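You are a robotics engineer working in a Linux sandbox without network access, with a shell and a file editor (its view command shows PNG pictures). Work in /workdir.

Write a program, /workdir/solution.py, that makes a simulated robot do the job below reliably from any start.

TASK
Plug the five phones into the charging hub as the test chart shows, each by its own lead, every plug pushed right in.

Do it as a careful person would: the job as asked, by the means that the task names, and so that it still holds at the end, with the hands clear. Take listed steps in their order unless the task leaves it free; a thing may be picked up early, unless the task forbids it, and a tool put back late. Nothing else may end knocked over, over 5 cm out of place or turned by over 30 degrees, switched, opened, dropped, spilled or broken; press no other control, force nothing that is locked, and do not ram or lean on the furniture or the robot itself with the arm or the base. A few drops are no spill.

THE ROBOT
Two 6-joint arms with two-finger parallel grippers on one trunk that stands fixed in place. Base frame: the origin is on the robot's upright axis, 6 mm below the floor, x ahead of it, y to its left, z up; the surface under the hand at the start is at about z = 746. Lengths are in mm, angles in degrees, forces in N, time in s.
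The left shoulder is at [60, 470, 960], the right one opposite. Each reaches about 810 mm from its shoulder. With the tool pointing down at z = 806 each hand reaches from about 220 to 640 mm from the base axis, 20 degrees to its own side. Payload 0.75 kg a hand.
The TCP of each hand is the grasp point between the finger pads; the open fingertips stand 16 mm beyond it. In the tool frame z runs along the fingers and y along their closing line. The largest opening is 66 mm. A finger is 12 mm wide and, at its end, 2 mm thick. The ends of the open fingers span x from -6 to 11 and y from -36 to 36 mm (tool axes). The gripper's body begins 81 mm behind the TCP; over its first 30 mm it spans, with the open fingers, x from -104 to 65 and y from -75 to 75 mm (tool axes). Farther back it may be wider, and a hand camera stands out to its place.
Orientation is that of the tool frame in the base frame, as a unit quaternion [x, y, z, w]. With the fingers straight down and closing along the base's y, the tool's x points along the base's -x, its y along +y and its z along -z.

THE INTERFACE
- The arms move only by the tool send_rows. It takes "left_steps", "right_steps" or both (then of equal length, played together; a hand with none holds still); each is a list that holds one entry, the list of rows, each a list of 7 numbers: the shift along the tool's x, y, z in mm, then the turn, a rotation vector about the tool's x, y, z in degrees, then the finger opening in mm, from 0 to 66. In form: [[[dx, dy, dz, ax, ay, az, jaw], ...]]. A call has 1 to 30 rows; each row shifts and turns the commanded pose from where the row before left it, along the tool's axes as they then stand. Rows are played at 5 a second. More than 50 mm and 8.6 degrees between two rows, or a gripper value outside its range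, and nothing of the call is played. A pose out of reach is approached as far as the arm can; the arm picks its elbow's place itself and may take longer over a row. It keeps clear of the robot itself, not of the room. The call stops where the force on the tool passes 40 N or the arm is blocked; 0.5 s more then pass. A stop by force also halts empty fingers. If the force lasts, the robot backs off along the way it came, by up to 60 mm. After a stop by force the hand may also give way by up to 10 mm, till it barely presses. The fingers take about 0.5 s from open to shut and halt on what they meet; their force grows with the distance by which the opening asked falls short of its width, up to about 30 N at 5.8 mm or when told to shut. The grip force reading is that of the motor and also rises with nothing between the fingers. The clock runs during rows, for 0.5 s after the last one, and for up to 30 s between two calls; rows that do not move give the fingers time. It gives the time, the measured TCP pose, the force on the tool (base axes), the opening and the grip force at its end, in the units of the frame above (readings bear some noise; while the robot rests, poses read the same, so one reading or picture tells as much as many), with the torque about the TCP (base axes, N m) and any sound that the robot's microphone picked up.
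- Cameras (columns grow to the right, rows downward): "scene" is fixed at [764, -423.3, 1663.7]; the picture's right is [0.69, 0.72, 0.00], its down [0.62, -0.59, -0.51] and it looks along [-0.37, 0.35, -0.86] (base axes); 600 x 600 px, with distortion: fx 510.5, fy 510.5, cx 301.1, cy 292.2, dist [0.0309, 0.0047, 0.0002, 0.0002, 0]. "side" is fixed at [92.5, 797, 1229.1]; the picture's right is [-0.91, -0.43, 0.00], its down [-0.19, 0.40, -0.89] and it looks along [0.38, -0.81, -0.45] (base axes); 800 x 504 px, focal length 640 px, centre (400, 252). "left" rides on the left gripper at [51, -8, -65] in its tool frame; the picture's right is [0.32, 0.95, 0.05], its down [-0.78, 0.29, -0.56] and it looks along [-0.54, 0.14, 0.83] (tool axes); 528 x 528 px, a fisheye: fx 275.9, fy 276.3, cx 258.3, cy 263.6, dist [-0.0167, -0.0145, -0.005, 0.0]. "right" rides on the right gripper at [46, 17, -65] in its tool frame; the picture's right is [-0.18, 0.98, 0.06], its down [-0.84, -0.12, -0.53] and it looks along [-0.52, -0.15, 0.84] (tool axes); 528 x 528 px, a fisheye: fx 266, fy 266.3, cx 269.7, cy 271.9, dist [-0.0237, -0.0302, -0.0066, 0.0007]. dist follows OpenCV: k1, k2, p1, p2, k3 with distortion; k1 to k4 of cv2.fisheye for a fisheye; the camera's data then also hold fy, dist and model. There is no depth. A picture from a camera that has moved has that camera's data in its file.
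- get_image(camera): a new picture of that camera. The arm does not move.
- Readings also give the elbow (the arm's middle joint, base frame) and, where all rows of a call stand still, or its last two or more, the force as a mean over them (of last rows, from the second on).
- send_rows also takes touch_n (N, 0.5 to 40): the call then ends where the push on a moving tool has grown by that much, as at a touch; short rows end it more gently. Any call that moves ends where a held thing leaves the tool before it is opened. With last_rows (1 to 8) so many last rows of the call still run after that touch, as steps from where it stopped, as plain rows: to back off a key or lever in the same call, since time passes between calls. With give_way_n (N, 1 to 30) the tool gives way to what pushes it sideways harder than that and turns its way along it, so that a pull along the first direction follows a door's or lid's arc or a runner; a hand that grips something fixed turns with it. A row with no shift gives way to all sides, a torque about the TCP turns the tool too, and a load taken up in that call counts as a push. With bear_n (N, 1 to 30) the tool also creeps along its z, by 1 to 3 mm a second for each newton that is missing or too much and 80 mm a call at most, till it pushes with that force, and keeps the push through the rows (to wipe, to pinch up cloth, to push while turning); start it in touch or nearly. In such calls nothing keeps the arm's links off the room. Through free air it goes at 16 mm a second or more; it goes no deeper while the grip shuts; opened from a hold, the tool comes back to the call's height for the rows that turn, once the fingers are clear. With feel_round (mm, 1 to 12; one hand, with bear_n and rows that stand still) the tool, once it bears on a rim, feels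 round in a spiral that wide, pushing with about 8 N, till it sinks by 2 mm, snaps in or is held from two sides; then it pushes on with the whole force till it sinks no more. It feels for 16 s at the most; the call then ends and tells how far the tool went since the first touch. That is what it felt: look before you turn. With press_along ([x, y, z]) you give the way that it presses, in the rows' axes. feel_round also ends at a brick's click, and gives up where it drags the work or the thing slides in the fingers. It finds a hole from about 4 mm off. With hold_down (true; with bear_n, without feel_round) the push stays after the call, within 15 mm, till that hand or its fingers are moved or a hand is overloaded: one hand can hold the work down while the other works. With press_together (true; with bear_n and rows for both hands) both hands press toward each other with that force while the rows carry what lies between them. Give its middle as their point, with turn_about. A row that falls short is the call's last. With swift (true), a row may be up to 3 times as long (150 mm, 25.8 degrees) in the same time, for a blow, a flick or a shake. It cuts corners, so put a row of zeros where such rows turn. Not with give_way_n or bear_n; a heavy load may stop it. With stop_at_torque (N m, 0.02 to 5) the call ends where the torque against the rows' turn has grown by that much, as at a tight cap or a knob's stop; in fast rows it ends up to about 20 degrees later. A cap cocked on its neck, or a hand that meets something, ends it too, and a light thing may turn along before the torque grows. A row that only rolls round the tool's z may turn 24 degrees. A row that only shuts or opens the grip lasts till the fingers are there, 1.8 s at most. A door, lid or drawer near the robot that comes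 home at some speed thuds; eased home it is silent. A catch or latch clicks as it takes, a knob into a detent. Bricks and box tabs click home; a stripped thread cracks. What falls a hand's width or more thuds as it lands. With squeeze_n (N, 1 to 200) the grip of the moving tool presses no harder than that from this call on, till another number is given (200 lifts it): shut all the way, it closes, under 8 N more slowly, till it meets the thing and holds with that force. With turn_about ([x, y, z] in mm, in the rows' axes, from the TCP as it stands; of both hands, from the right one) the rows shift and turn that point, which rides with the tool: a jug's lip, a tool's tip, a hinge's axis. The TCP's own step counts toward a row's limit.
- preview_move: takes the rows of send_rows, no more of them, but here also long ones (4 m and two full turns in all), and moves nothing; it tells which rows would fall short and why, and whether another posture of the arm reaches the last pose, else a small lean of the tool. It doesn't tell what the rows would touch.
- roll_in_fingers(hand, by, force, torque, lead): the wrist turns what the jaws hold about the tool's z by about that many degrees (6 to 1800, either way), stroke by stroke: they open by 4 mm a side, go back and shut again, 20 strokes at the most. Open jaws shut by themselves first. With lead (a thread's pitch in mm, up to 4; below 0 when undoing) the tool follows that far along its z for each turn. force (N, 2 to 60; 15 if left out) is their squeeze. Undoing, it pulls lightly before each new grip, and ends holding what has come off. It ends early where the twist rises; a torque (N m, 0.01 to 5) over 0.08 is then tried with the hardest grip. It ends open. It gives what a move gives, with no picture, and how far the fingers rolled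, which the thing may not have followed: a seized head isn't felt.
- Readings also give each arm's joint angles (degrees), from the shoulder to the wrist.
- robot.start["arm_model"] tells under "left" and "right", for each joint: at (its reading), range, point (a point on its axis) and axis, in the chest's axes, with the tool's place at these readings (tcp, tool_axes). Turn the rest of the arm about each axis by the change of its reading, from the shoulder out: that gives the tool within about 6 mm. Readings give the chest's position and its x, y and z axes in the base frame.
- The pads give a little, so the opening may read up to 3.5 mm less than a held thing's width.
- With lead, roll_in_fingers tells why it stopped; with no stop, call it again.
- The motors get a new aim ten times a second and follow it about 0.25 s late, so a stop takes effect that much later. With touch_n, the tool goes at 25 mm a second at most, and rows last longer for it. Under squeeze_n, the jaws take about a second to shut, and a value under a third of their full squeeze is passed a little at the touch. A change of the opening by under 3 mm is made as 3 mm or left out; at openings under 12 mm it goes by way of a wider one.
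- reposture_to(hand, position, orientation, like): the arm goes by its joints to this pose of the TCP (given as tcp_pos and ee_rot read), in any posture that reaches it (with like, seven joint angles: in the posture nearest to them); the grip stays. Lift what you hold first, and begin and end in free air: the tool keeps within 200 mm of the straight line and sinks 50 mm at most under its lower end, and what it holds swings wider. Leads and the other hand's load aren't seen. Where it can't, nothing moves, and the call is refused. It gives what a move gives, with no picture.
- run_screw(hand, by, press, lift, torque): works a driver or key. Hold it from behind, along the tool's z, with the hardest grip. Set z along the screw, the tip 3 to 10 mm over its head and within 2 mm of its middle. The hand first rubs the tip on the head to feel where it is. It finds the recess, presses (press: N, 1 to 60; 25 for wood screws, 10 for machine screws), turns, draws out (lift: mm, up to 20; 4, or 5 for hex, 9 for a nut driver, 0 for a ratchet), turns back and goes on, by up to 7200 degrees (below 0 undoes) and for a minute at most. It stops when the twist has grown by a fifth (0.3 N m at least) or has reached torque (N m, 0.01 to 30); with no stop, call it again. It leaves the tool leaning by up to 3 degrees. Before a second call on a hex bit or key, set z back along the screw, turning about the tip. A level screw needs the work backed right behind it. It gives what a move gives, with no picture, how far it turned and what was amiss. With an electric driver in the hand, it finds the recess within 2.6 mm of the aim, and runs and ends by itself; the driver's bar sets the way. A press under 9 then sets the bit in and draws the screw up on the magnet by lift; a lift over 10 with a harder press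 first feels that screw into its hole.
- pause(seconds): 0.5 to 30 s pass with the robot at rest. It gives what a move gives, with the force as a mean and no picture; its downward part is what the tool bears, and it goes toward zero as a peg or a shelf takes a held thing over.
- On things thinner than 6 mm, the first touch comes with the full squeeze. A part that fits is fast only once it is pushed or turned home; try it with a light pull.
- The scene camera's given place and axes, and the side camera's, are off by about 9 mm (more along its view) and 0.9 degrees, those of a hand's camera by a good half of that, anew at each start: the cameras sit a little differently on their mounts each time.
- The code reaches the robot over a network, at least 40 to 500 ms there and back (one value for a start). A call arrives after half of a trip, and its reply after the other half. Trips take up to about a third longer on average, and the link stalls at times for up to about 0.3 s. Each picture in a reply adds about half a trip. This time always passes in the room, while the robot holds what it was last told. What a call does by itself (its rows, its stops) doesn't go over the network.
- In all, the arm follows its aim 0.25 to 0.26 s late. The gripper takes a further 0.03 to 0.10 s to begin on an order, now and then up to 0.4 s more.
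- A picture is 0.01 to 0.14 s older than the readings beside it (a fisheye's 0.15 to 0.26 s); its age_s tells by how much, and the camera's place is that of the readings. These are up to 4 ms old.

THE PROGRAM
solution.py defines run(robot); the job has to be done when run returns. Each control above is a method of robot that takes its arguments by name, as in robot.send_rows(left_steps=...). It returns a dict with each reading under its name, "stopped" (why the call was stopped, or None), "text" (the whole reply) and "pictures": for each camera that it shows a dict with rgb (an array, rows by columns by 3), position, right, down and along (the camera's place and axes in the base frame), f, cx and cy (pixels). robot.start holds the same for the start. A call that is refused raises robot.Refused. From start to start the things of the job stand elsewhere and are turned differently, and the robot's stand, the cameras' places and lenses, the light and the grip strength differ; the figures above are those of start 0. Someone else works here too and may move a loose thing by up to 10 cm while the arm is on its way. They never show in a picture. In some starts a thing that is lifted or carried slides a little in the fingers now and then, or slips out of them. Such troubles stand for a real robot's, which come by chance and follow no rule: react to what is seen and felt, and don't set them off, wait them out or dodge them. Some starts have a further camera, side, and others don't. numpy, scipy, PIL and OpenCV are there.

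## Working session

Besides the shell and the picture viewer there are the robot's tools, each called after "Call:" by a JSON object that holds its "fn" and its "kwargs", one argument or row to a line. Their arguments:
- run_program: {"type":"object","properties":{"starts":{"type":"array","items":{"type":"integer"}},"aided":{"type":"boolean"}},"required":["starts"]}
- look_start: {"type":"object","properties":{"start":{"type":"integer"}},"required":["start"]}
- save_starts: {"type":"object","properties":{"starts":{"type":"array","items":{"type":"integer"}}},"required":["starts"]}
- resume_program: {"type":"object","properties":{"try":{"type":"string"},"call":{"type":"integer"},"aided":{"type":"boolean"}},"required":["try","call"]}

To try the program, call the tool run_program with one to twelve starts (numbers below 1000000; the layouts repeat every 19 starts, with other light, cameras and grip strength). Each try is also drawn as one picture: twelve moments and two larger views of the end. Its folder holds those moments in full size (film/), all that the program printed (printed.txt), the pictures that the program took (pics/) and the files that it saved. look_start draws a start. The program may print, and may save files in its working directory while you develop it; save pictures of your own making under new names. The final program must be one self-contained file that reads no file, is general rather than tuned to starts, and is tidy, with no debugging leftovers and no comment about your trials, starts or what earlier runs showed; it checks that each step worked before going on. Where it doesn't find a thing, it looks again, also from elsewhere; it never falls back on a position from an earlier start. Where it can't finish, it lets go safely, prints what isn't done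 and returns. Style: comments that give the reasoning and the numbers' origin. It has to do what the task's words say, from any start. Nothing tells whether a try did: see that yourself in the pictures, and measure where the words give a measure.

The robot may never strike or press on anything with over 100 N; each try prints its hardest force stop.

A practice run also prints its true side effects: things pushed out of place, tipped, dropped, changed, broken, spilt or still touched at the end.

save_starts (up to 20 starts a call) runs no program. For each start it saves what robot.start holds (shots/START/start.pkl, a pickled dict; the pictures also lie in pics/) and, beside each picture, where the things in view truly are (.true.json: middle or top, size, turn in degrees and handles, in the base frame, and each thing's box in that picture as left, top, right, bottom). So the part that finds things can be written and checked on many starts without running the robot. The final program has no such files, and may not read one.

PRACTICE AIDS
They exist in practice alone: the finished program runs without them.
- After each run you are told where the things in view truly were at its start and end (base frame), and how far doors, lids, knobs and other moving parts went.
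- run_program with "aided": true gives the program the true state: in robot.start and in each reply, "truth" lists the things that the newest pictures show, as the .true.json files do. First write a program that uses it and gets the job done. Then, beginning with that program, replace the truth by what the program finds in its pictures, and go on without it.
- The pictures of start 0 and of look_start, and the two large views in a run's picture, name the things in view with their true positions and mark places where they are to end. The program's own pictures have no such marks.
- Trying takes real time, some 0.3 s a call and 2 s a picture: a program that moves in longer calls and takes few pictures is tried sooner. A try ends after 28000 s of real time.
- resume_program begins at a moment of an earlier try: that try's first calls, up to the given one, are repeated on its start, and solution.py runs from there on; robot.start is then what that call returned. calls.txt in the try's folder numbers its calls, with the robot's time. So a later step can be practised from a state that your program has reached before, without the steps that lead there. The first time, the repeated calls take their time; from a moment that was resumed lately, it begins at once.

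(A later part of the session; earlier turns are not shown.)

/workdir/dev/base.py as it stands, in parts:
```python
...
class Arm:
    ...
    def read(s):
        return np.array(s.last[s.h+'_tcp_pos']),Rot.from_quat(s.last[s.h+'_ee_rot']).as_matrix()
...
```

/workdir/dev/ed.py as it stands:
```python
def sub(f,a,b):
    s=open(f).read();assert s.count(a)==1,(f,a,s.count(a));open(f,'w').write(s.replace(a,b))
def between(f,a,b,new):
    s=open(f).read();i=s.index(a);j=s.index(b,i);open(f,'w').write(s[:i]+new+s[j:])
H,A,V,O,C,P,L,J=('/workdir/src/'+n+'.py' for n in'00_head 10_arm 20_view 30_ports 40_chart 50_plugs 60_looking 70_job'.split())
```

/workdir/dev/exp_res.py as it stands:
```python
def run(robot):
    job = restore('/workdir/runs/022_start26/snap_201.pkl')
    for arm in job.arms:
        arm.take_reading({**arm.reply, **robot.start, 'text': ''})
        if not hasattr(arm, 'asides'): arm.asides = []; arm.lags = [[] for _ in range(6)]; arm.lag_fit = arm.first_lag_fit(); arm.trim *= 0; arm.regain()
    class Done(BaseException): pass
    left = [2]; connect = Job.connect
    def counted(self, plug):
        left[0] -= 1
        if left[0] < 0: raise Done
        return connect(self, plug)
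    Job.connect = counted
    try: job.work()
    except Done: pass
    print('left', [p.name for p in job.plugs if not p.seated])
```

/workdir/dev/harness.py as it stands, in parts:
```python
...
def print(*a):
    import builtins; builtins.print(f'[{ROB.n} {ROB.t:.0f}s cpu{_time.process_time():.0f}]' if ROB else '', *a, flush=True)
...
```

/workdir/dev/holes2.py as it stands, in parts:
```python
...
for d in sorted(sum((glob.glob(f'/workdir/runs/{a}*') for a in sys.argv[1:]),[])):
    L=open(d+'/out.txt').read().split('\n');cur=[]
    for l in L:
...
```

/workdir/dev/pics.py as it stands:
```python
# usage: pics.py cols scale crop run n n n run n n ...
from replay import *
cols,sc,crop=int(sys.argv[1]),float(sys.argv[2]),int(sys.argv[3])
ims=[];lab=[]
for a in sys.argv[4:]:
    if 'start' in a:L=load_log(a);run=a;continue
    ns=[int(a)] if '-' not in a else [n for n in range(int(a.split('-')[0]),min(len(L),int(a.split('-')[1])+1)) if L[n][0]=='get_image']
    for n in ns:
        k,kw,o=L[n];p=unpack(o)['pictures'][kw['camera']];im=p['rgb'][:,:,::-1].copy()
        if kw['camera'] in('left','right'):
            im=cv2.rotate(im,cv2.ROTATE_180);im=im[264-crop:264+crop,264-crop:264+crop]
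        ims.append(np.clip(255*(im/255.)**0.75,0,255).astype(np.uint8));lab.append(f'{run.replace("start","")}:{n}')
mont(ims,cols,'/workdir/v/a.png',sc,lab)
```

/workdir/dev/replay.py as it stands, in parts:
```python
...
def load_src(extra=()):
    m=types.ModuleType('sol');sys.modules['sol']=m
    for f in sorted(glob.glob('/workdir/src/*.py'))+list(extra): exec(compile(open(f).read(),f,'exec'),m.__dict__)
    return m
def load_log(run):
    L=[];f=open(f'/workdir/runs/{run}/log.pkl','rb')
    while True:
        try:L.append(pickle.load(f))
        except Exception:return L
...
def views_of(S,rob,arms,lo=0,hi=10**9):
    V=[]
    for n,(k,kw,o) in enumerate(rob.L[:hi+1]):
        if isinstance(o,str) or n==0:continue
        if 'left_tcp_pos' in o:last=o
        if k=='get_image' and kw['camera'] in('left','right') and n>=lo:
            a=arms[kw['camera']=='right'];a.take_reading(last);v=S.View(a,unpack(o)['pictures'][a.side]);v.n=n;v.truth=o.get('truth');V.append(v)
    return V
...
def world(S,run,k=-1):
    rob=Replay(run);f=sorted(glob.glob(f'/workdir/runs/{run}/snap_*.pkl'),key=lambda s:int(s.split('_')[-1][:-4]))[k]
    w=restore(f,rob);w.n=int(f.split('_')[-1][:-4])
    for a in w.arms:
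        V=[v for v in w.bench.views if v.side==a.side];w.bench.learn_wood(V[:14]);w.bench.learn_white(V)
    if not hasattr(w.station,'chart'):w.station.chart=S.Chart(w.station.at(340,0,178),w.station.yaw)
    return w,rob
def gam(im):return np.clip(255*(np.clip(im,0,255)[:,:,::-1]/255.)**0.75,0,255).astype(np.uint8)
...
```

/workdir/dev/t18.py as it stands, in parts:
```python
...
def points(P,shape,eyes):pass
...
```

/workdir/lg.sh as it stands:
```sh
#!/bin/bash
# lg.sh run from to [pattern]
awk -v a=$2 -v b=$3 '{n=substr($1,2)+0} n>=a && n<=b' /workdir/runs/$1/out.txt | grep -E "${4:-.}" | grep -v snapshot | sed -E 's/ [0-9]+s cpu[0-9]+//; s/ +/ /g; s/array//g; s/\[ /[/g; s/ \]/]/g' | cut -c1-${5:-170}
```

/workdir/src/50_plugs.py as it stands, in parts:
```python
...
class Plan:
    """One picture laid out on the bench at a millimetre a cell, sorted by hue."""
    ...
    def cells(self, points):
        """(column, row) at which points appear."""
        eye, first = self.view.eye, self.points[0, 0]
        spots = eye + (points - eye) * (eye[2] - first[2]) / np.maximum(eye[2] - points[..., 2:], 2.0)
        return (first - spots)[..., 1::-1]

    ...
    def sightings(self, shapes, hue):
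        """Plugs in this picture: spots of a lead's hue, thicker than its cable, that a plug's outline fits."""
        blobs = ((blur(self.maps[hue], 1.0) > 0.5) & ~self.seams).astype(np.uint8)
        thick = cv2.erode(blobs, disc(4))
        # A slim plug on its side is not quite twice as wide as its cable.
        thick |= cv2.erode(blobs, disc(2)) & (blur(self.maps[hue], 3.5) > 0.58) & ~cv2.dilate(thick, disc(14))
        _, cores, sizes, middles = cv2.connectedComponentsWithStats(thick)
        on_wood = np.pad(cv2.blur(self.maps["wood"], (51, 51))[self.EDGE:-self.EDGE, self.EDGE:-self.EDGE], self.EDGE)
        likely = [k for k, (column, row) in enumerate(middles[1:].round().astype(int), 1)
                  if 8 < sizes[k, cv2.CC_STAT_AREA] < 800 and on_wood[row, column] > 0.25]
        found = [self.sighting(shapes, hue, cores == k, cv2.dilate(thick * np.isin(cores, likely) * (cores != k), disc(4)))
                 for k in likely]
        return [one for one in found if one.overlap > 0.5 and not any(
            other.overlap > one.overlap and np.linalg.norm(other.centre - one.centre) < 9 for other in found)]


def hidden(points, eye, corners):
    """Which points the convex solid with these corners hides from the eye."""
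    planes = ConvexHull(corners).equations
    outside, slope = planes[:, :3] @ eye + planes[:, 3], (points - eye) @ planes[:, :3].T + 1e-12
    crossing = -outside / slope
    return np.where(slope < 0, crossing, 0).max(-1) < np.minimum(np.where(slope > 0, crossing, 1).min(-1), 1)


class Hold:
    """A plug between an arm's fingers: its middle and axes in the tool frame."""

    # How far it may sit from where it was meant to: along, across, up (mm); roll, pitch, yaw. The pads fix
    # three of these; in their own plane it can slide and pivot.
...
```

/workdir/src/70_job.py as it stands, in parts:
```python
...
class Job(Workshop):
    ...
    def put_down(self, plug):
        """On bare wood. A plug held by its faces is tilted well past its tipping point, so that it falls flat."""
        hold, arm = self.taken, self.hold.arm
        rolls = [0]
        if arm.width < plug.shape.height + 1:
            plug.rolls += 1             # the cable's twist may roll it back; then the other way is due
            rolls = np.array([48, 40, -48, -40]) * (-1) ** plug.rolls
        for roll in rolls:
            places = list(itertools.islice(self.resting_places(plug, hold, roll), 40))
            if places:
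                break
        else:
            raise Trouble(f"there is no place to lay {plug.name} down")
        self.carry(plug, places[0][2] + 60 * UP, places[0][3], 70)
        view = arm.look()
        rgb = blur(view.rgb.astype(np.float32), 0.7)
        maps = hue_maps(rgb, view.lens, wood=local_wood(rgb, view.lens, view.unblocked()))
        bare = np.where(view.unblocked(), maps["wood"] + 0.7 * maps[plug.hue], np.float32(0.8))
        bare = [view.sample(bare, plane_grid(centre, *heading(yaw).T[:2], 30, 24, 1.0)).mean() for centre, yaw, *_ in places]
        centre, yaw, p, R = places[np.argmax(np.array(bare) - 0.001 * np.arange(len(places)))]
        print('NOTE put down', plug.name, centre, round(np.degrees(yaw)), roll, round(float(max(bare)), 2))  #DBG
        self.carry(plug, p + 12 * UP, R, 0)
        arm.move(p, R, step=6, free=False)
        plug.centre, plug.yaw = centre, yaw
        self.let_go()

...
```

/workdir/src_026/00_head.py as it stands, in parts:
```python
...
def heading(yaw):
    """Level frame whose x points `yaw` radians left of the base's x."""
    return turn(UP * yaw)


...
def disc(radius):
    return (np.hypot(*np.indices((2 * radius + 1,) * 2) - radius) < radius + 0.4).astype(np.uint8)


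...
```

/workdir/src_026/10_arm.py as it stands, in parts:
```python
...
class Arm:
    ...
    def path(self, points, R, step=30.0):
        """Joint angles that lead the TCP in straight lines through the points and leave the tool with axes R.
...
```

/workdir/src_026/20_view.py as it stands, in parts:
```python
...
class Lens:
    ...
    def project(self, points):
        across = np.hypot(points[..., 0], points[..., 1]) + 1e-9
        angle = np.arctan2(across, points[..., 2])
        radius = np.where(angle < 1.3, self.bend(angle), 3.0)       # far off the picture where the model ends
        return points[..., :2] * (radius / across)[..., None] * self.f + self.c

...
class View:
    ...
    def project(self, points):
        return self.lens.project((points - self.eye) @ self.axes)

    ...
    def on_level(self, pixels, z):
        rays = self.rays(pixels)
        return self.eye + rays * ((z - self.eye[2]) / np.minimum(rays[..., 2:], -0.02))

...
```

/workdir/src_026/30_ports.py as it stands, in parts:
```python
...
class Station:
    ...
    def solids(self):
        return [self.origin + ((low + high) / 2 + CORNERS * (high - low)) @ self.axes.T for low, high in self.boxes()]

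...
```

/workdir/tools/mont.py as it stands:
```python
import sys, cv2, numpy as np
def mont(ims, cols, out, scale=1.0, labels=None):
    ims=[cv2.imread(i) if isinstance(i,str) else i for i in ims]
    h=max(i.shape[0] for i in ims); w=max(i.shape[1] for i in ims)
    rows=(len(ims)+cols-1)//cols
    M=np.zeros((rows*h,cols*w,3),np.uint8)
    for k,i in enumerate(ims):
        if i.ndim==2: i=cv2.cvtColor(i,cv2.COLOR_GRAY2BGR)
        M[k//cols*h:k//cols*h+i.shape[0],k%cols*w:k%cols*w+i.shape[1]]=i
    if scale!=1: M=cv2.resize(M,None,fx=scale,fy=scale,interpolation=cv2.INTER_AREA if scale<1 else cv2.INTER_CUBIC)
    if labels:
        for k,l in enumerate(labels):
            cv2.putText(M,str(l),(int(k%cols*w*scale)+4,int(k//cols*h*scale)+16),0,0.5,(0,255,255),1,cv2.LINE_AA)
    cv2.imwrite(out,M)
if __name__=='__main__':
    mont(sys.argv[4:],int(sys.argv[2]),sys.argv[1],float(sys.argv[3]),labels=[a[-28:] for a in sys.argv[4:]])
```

```bash
cd /workdir && ls runs/026_start30 | head -50; ls runs/026_start30/film; cat dev/replay.py
```

```text
calls.txt
film
film.png
fits.pkl
log.pkl
out.txt
pics
printed.txt
snap_117.pkl
snap_140.pkl
snap_167.pkl
snap_193.pkl
snap_219.pkl
snap_248.pkl
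snap_299.pkl
snap_302.pkl
snap_304.pkl
snap_336.pkl
snap_347.pkl
snap_362.pkl
snap_375.pkl
snap_399.pkl
snap_414.pkl
snap_427.pkl
snap_477.pkl
snap_484.pkl
snap_490.pkl
snap_537.pkl
snap_548.pkl
snap_561.pkl
snap_568.pkl
snap_574.pkl
snap_586.pkl
snap_590.pkl
solution.py
00_0s.png
01_37s.png
02_82s.png
03_127s.png
04_180s.png
05_287s.png
06_446s.png
07_618s.png
08_767s.png
09_898s.png
10_1108s.png
11_1243s.png
import os
os.environ['OMP_NUM_THREADS']=os.environ['OPENBLAS_NUM_THREADS']='1'
import pickle,glob,sys,types,cv2,numpy as np
sys.path.insert(0,'/workdir/tools')
from mont import mont
np.set_printoptions(suppress=True,linewidth=200,precision=2)
def load_src(extra=()):
    m=types.ModuleType('sol');sys.modules['sol']=m
    for f in sorted(glob.glob('/workdir/src/*.py'))+list(extra): exec(compile(open(f).read(),f,'exec'),m.__dict__)
    return m
def load_log(run):
    L=[];f=open(f'/workdir/runs/{run}/log.pkl','rb')
    while True:
        try:L.append(pickle.load(f))
        except Exception:return L
def unpack(o):
    o=dict(o);o['pictures']={c:(dict(p,rgb=cv2.imdecode(p['png'],1)) if 'png' in p else p) for c,p in o['pictures'].items()};return o
class End(BaseException):pass
class Replay:
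    class Refused(Exception):pass
    def __init__(s,run):s.L=load_log(run);s.start=s.L[0][2];s.n=0;s.truth={t['name']:t for t in s.start.get('truth') or []}
    def __getattr__(s,k):
        if k.startswith('__'):raise AttributeError(k)
        def call(**kw):
            s.n+=1
            if s.n>=len(s.L) or s.L[s.n][0]!=k:raise End(f'{s.n} {k}')
            if isinstance(s.L[s.n][2],str):raise s.Refused(s.L[s.n][2])
            for t in s.L[s.n][2].get('truth') or []:s.truth[t['name']]=t
            return unpack(s.L[s.n][2])
        return call
def views_of(S,rob,arms,lo=0,hi=10**9):
    V=[]
    for n,(k,kw,o) in enumerate(rob.L[:hi+1]):
        if isinstance(o,str) or n==0:continue
        if 'left_tcp_pos' in o:last=o
        if k=='get_image' and kw['camera'] in('left','right') and n>=lo:
            a=arms[kw['camera']=='right'];a.take_reading(last);v=S.View(a,unpack(o)['pictures'][a.side]);v.n=n;v.truth=o.get('truth');V.append(v)
    return V
def save(o,p,rob):
    class P(pickle.Pickler):
        def persistent_id(s,x):return 'rob' if x is rob else None
    with open(p,'wb') as f:P(f).dump(o)
def restore(p,rob=None):
    class U(pickle.Unpickler):
        def persistent_load(s,i):return rob
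    return U(open(p,'rb')).load()
def up(v):return cv2.rotate(v.rgb[:,:,::-1].copy(),cv2.ROTATE_180)
def world(S,run,k=-1):
    rob=Replay(run);f=sorted(glob.glob(f'/workdir/runs/{run}/snap_*.pkl'),key=lambda s:int(s.split('_')[-1][:-4]))[k]
    w=restore(f,rob);w.n=int(f.split('_')[-1][:-4])
    for a in w.arms:
        V=[v for v in w.bench.views if v.side==a.side];w.bench.learn_wood(V[:14]);w.bench.learn_white(V)
    if not hasattr(w.station,'chart'):w.station.chart=S.Chart(w.station.at(340,0,178),w.station.yaw)
    return w,rob
def gam(im):return np.clip(255*(np.clip(im,0,255)[:,:,::-1]/255.)**0.75,0,255).astype(np.uint8)
def overlay(S,hold,v,sc=3,half=65):
    eye,ax=v.chain.mount();runs,own=hold.shape.edges((eye-hold.centre)@hold.axes)
    px=v.lens.project((hold.centre+runs@hold.axes.T-eye)@ax);c=v.lens.project((hold.centre-eye)@ax).round().astype(int)
    im=cv2.resize(gam(v.rgb[c[1]-half:c[1]+half,c[0]-half:c[0]+half]),None,fx=sc,fy=sc,interpolation=cv2.INTER_CUBIC)
    e=(eye-hold.centre)@hold.axes;hid=S.hidden(runs,e,hold.shape.corners[0])&(own!=0)[:,None]
    for p in px[~hid]:cv2.circle(im,tuple((((p-c+half+.5)*sc-.5)*16).astype(int)),10,(0,255,0),-1,cv2.LINE_AA,4)
    return cv2.rotate(im,cv2.ROTATE_180)
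```

```bash
cd /workdir && python3 -c "
import cv2,numpy as np
a=[cv2.imread('runs/026_start30/film/'+f) for f in ('00_0s.png','07_618s.png','11_1243s.png')]
print([x.shape for x in a])
cv2.imwrite('v/b.png',np.hstack([x[:600,:600] for x in a]))
"; cd dev; python3 pics.py 4 0.75 264 026_start30 302 327 339 349
```

```text
[(400, 640, 3), (400, 640, 3), (400, 640, 3)]Traceback (most recent call last):
  File "/workdir/dev/pics.py", line 9, in <module>
    k,kw,o=L[n];p=unpack(o)['pictures'][kw['camera']];im=p['rgb'][:,:,::-1].copy()
                                        ~~^^^^^^^^^^
KeyError: 'camera'
```

View /workdir/v/b.png

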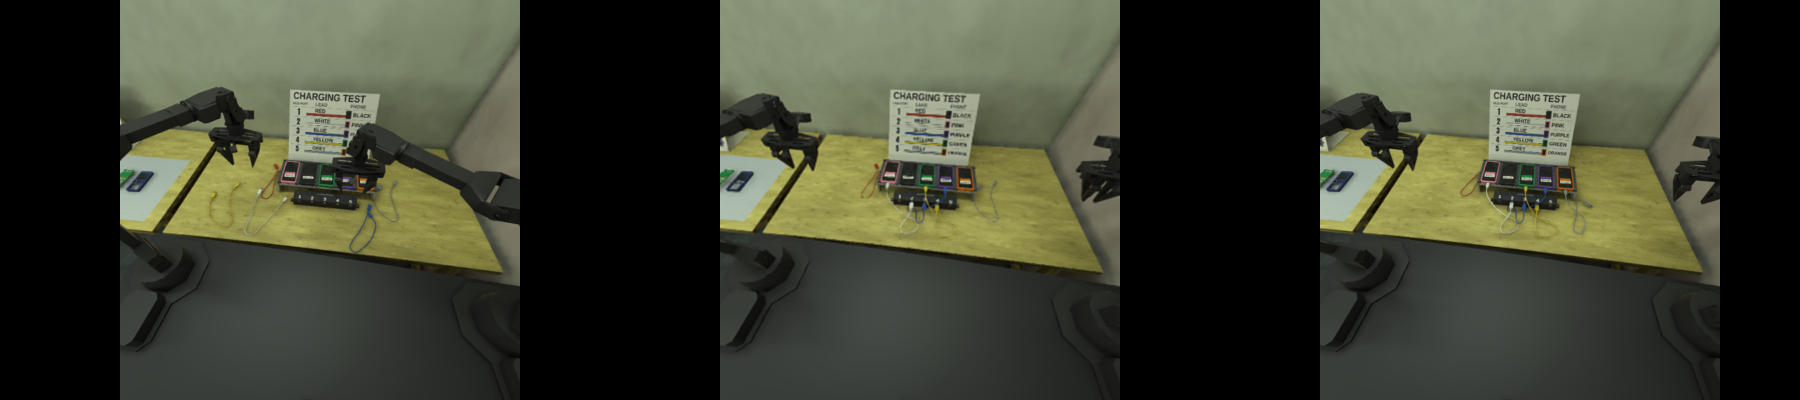

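View /workdir/v/a.png

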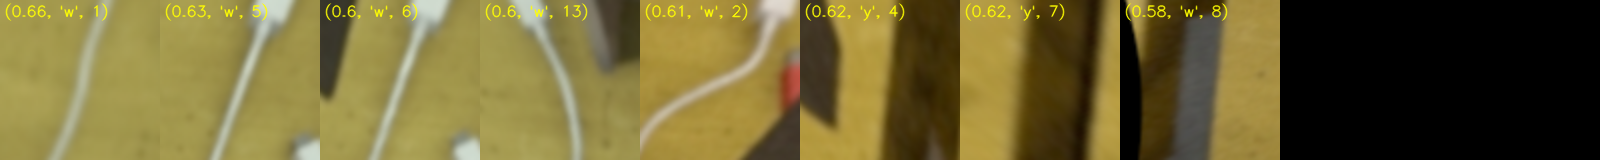

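```bash
cd /workdir/dev; python3 pics.py 4 0.75 264 026_start30 300-342; cd ..; ./lg.sh 026_start30 345 600 'NOTE|Trying|pick|shut|====' 130 | head -50
```

```text
[345] shut [-2.35 -1.43 -0.22] 17.4 16.4
[347] Trying again: the wide grey plug was not gripped cleanly.
[347] ===== the wide red plug
[352] pick left gaps 6.0 6.0 hue [1. 1.] z [0.34 -0.38 -0.86] q [15. 49. 72. 2. 28. 48.]
[360] shut [3.36 -3.5 3.34] 0.0 16.4
[362] Trying again: the wide red plug was not gripped cleanly.
[362] ===== the wide red plug
[367] pick left gaps 6.0 6.0 hue [0.86 0.86] z [0. -0.41 -0.91] q [10. 64. 39. 20. 63. 30.]
[373] shut [0.8 1.18 -5.01] 0.0 16.4
[375] Trying again: the wide red plug was not gripped cleanly.
[375] ===== the slim grey plug
[381] pick right gaps 6.0 6.0 hue [0.95 1.] z [0.52 0. -0.86] q [23. 48. 74. -34. 43. 68.]
[385] shut [-0.71 1.38 -0.03] 11.6 12.5
[399] ===== the wide grey plug
[407] pick right gaps 6.0 6.0 hue [0.98 0.98] z [-0.5 0. -0.87] q [16. 32. 106. 47. 29. -85.]
[412] shut [-0.25 1.27 -0.23] 17.1 16.4
[414] Trying again: the wide grey plug was not gripped cleanly.
[414] ===== the wide grey plug
[421] pick right gaps 6.0 6.0 hue [1. 1.] z [-0.5 0. -0.87] q [17. 31. 107. 47. 27. -82.]
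[425] shut [-0.57 -0.46 -0.27] 17.1 16.4
[427] Trying again: the wide grey plug was not gripped cleanly.
[427] ===== the slim red plug
[477] Trying again: the slim red plug was not found.
[477] ===== the wide red plug
[484] Trying again: the wide red plug lies out of reach.
[484] ===== the wide red plug
[490] Trying again: the wide red plug lies out of reach.
[490] ===== the slim red plug
[537] Trying again: the slim red plug was not found.
[537] ===== the wide grey plug
[542] pick right gaps 6.0 6.0 hue [1. 1.] z [-0.5 0. -0.87] q [18. 30. 108. 47. 25. -78.]
[546] shut [-0.11 0.6 -0.29] 17.1 16.4
[548] Trying again: the wide grey plug was not gripped cleanly.
[548] ===== the wide grey plug
[555] pick right gaps 6.0 6.0 hue [1. 1.] z [-0.5 0. -0.87] q [18. 30. 108. 47. 25. -79.]
[559] shut [-1.22 1.6 -0.29] 17.1 16.4
[561] Trying again: the wide grey plug was not gripped cleanly.
[561] ===== the wide red plug
[568] Trying again: the wide red plug lies out of reach.
[568] ===== the wide red plug
[574] Trying again: the wide red plug lies out of reach.
[574] ===== the slim red plug
[586] Trying again: the slim red plug lies out of reach.
[586] ===== the slim red plug
[590] Trying again: the slim red plug lies out of reach.
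[590] ===== check
```

View /workdir/v/a.png

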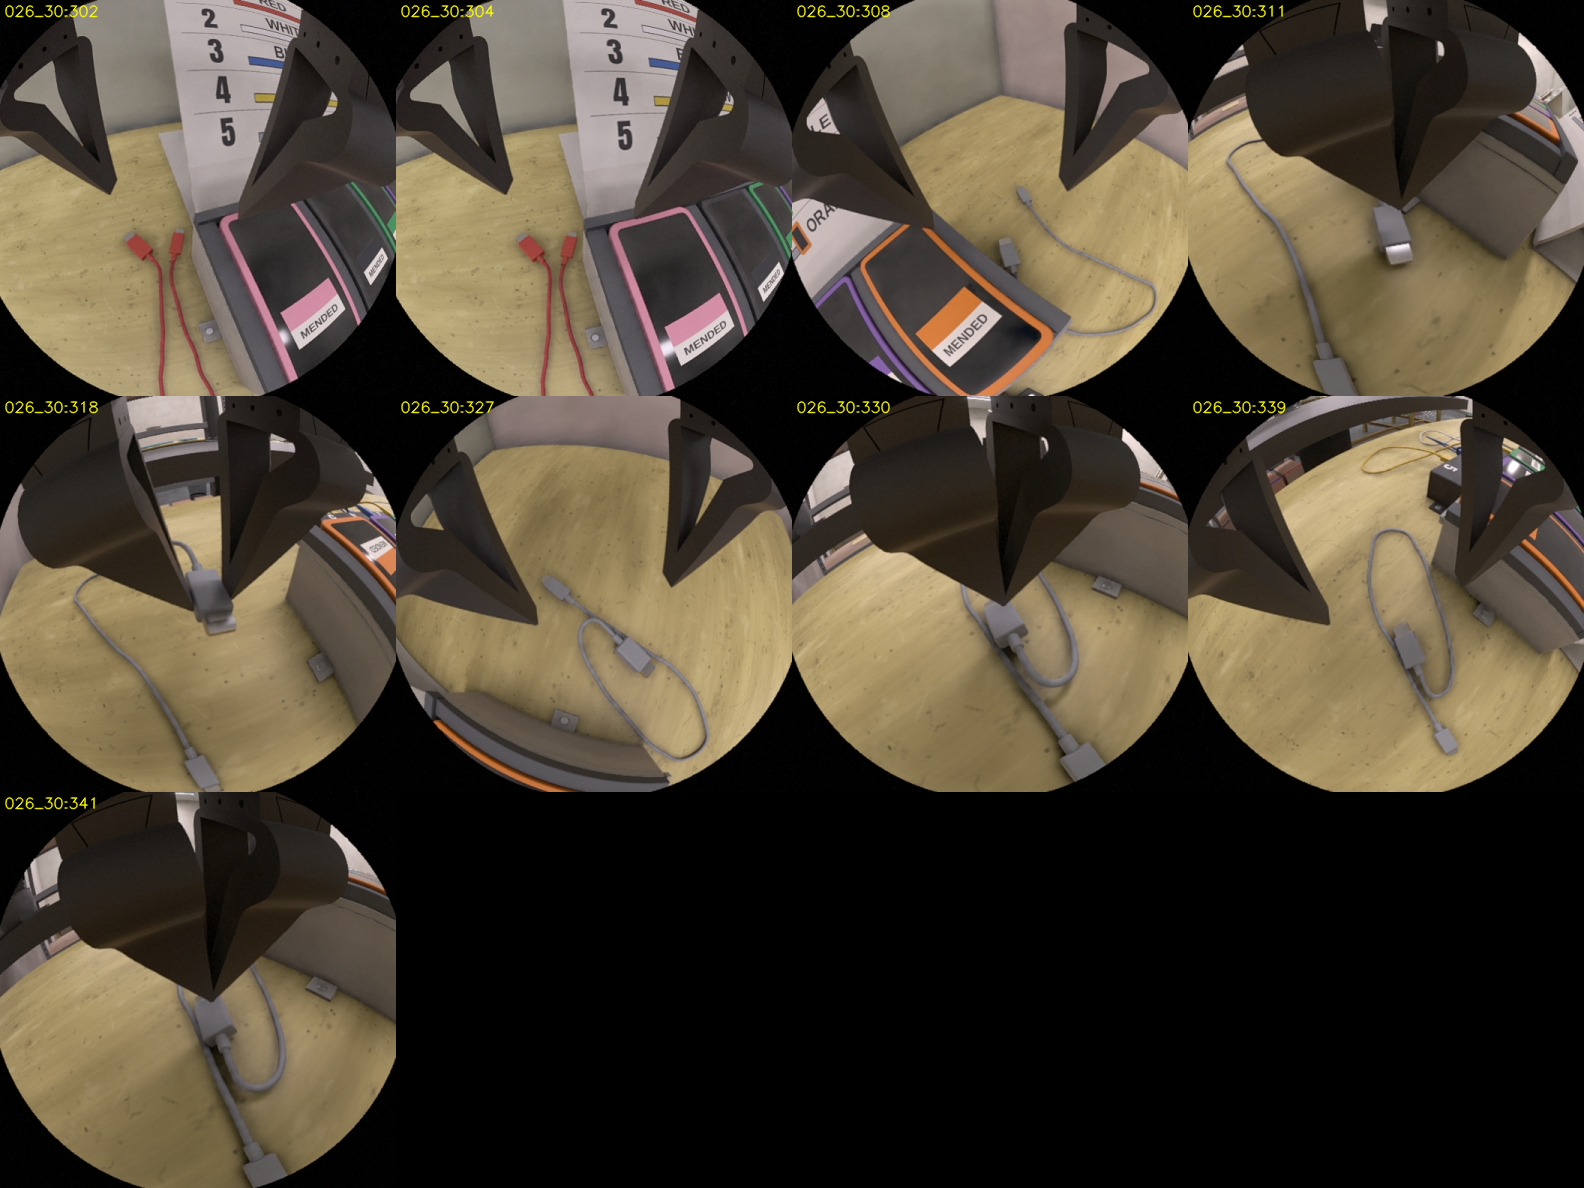

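```bash
cd /workdir/dev; cat > t40.py <<'E'
# how plugs come to rest after put_down
from replay import *
import re
for d in sorted(glob.glob('/workdir/runs/0'+sys.argv[1]+'*_start*')):
    run=os.path.basename(d);T=open(d+'/out.txt').read().split('\n')
    if not any('put down' in l for l in T):continue
    L=load_log(run);num=lambda l:int(l[1:].split()[0])
    spots=lambda l:np.array([x[-3:] for x in eval(l[l.index('spot')+10:].strip(),{'np':np})],float).reshape(-1,3)
    for i,l in enumerate(T):
        if 'put down' not in l:continue
        m=re.search(r'down the (\w+ \w+) plug \[(.*?)\] (-?\d+) ?(-?\d+)?',l);c=np.array(m[2].split(),float)[:2];yaw=int(m[3])
        try:
            k=max(j for j in range(i) if '] pick ' in T[j]);side=T[k].split('pick ')[1].split()[0];p=np.array(L[num(T[k])-1][2][side+'_tcp_pos'])[:2]
            s=spots(T[max(j for j in range(k) if 'spot True' in T[j])]);a=s[np.linalg.norm(s[:,:2]-p,axis=1).argmin()]
            s=spots(T[min(j for j in range(i,len(T)) if 'spot True' in T[j])]);b=s[np.linalg.norm(s[:,:2]-c,axis=1).argmin()]
        except Exception as e:continue
        if any('lined' in x or 'Trying' in x for x in T[k:i]):continue
        h=np.array([np.cos(np.radians(a[2])),np.sin(np.radians(a[2]))]);bend=a[:2]-200*h;tr=np.degrees(np.arctan2(*(c-bend)[::-1]))
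        print(run[1:3],run[9:],m[1],a.astype(int),'fwd,left',int((c-a[:2])@h),int((c-a[:2])@[-h[1],h[0]]),'trail',int(tr),'put',yaw,'roll',m[4],'->',int(b[2]),'moved',int(np.linalg.norm(b[:2]-c)))
E
python3 t40.py '2[1-6]' | sed 's/  */ /g'
```

```text
21 21 wide yellow [339 304 82] fwd,left -242 -25 trail -67 put 25 roll 0 -> 16 moved 3
21 23 wide blue [ 503 -288 -36] fwd,left -84 -76 trail -69 put -50 roll 0 -> -61 moved 3
21 23 slim yellow [538 422 -12] fwd,left -86 -449 trail -87 put -25 roll 0 -> -47 moved 3
21 23 wide yellow [421 312 109] fwd,left -190 129 trail -165 put 50 roll 0 -> 65 moved 2
21 23 wide grey [ 640 -322 -38] fwd,left -73 -67 trail -66 put 25 roll 0 -> 23 moved 1
22 19 wide yellow [394 386 -1] fwd,left -58 -327 trail -67 put 25 roll 0 -> -41 moved 5
22 19 wide blue [ 540 -274 -30] fwd,left -79 -41 trail -49 put -50 roll 0 -> -60 moved 4
22 22 wide yellow [383 358 77] fwd,left -228 63 trail -169 put 50 roll 0 -> 68 moved 4
22 22 wide grey [ 559 -268 -136] fwd,left 100 -52 trail -145 put -25 roll 0 -> 131 moved 3
22 22 slim white [431 199 56] fwd,left 11 56 trail 71 put 50 roll 0 -> 65 moved 0
22 25 slim blue [ 576 -350 -56] fwd,left 13 -52 trail -69 put -25 roll 0 -> -27 moved 3
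22 25 wide blue [ 501 -330 -62] fwd,left 16 -32 trail -70 put -50 roll 0 -> -72 moved 2
22 25 slim yellow [746 288 -41] fwd,left -102 -470 trail -119 put -25 roll 0 -> -68 moved 4
22 25 wide yellow [581 290 57] fwd,left -338 43 trail -140 put 0 roll 0 -> 18 moved 8
22 26 wide blue [ 400 -130 41] fwd,left 32 144 trail 72 put 25 roll 0 -> 42 moved 3
26 27 slim yellow [541 237 53] fwd,left -226 56 trail 168 put 50 roll 0 -> 0 moved 3
26 27 wide yellow [517 209 66] fwd,left -190 -11 trail 14 put 25 roll 0 -> 26 moved 2
26 27 wide white [386 170 69] fwd,left -90 -71 trail 35 put 25 roll 0 -> 33 moved 10
26 27 slim red [658 130 9] fwd,left -221 -66 trail -98 put 25 roll 0 -> -8 moved 4
26 28 slim yellow [597 220 -81] fwd,left 205 -302 trail -117 put -75 roll 0 -> -79 moved 1
26 28 wide yellow [578 265 9] fwd,left -291 -252 trail -100 put -75 roll 0 -> -55 moved 20
26 30 wide white [485 339 9] fwd,left -1 21 trail 15 put 0 roll 0 -> 17 moved 0
26 30 wide grey [ 600 -224 -31] fwd,left -2 -54 trail -46 put 50 roll 0 -> 150 moved 17
26 31 wide yellow [502 480 15] fwd,left -261 -426 trail -83 put -25 roll 0 -> -78 moved 7
26 31 slim white [583 203 26] fwd,left -22 52 trail 42 put 0 roll 0 -> 12 moved 4
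26 32 slim white [531 333 -1] fwd,left -51 26 trail 8 put -25 roll 0 -> -10 moved 5
26 32 wide blue [ 574 -176 -42] fwd,left -47 -88 trail -71 put 0 roll 0 -> 2 moved 2
26 32 wide yellow [462 374 70] fwd,left -27 34 trail 81 put 25 roll 0 -> 67 moved 3
26 33 slim yellow [452 160 53] fwd,left -105 73 trail 90 put 50 roll 0 -> 85 moved 6
26 33 wide yellow [419 140 45] fwd,left -77 91 trail 81 put 75 roll 0 -> 71 moved 13
26 34 slim yellow [486 402 -9] fwd,left -80 -298 trail -77 put 50 roll 0 -> -2 moved 7
26 34 wide yellow [426 337 77] fwd,left -379 10 trail -106 put -50 roll 0 -> -27 moved 40
```

```bash
cd /workdir/dev; python3 - <<'E'
from ed import *
sub(P,'''def hidden(points, eye, corners):''','''def hidden(points, eye, corners):''')
sub(P,'''            other.overlap > one.overlap and np.linalg.norm(other.centre - one.centre) < 9 for other in found)]
''','''            other.overlap > one.overlap and np.linalg.norm(other.centre - one.centre) < 9 for other in found)]

    def strands(self, hue, shade):
        """(place, yaw) wherever such a cable runs with room for a fingertip on both sides."""
        yaws, scores = np.radians(range(-90, 90, 15)), []
        for yaw in yaws:
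            along, across = np.abs(np.tensordot(heading(-yaw)[:2, :2], np.indices((31, 31)) - 15, 1))
            line, sides = (cv2.filter2D(self.maps[name], -1, band * (along < 10) / (band * (along < 10)).sum())
                           for name, band in ((hue, across < 3), ("wood", np.abs(across - 9) < 3)))
            scores.append(line * (sides > 0.9))
        best, shades = np.max(scores, 0), (self.rgb[..., 1] + 1) / (self.wood[..., 1] + 1) / shade
        # Being round, a cable looks a little darker than its plug.
        found = (best == cv2.dilate(best, disc(8))) & (best > 0.45) & (0.68 < shades) & (shades < 1.2)
        return list(zip(self.points[found], yaws[np.argmax(scores, 0)[found]]))
''')
E
cat > t41.py <<'E'
# draw strands: t41.py run:n ...
from replay import *
import time
S=load_src();ims=[];lab=[];last=None
COL=dict(red=(0,0,255),blue=(255,80,0),yellow=(0,200,0),white=(255,0,255),grey=(0,0,0))
for a in sys.argv[1:]:
    run,n=a.split(':');n=int(n)
    if run!=last:w,rob=world(S,run,0);last=run
    v=views_of(S,rob,w.arms,n,n+12)[0];t0=time.time()
    c=v.on_level(v.project((v.eye+v.tool@[-.26,0,1])[None]),w.bench.z+4)[0]
    pl=S.Plan(v,c,150,w.station.solids());im=gam(pl.rgb).copy()
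    for p in w.plugs[::2]:
        for s,yaw in pl.strands(p.hue,p.shade):
            cv2.polylines(im,[pl.cells(s+np.outer([-7,7],S.heading(yaw)[:,1])).round().astype(np.int32)],False,COL[p.colour],1)
    ims.append(im);lab.append(a)
mont(ims,4,'/workdir/v/a.png',1,lab)
E
python3 t41.py 026_start30:302 026_start30:308 026_start30:327 026_start35:120 026_start35:135 026_start31:120 026_start33:470 026_start27:120
```

```text
(no output)
```

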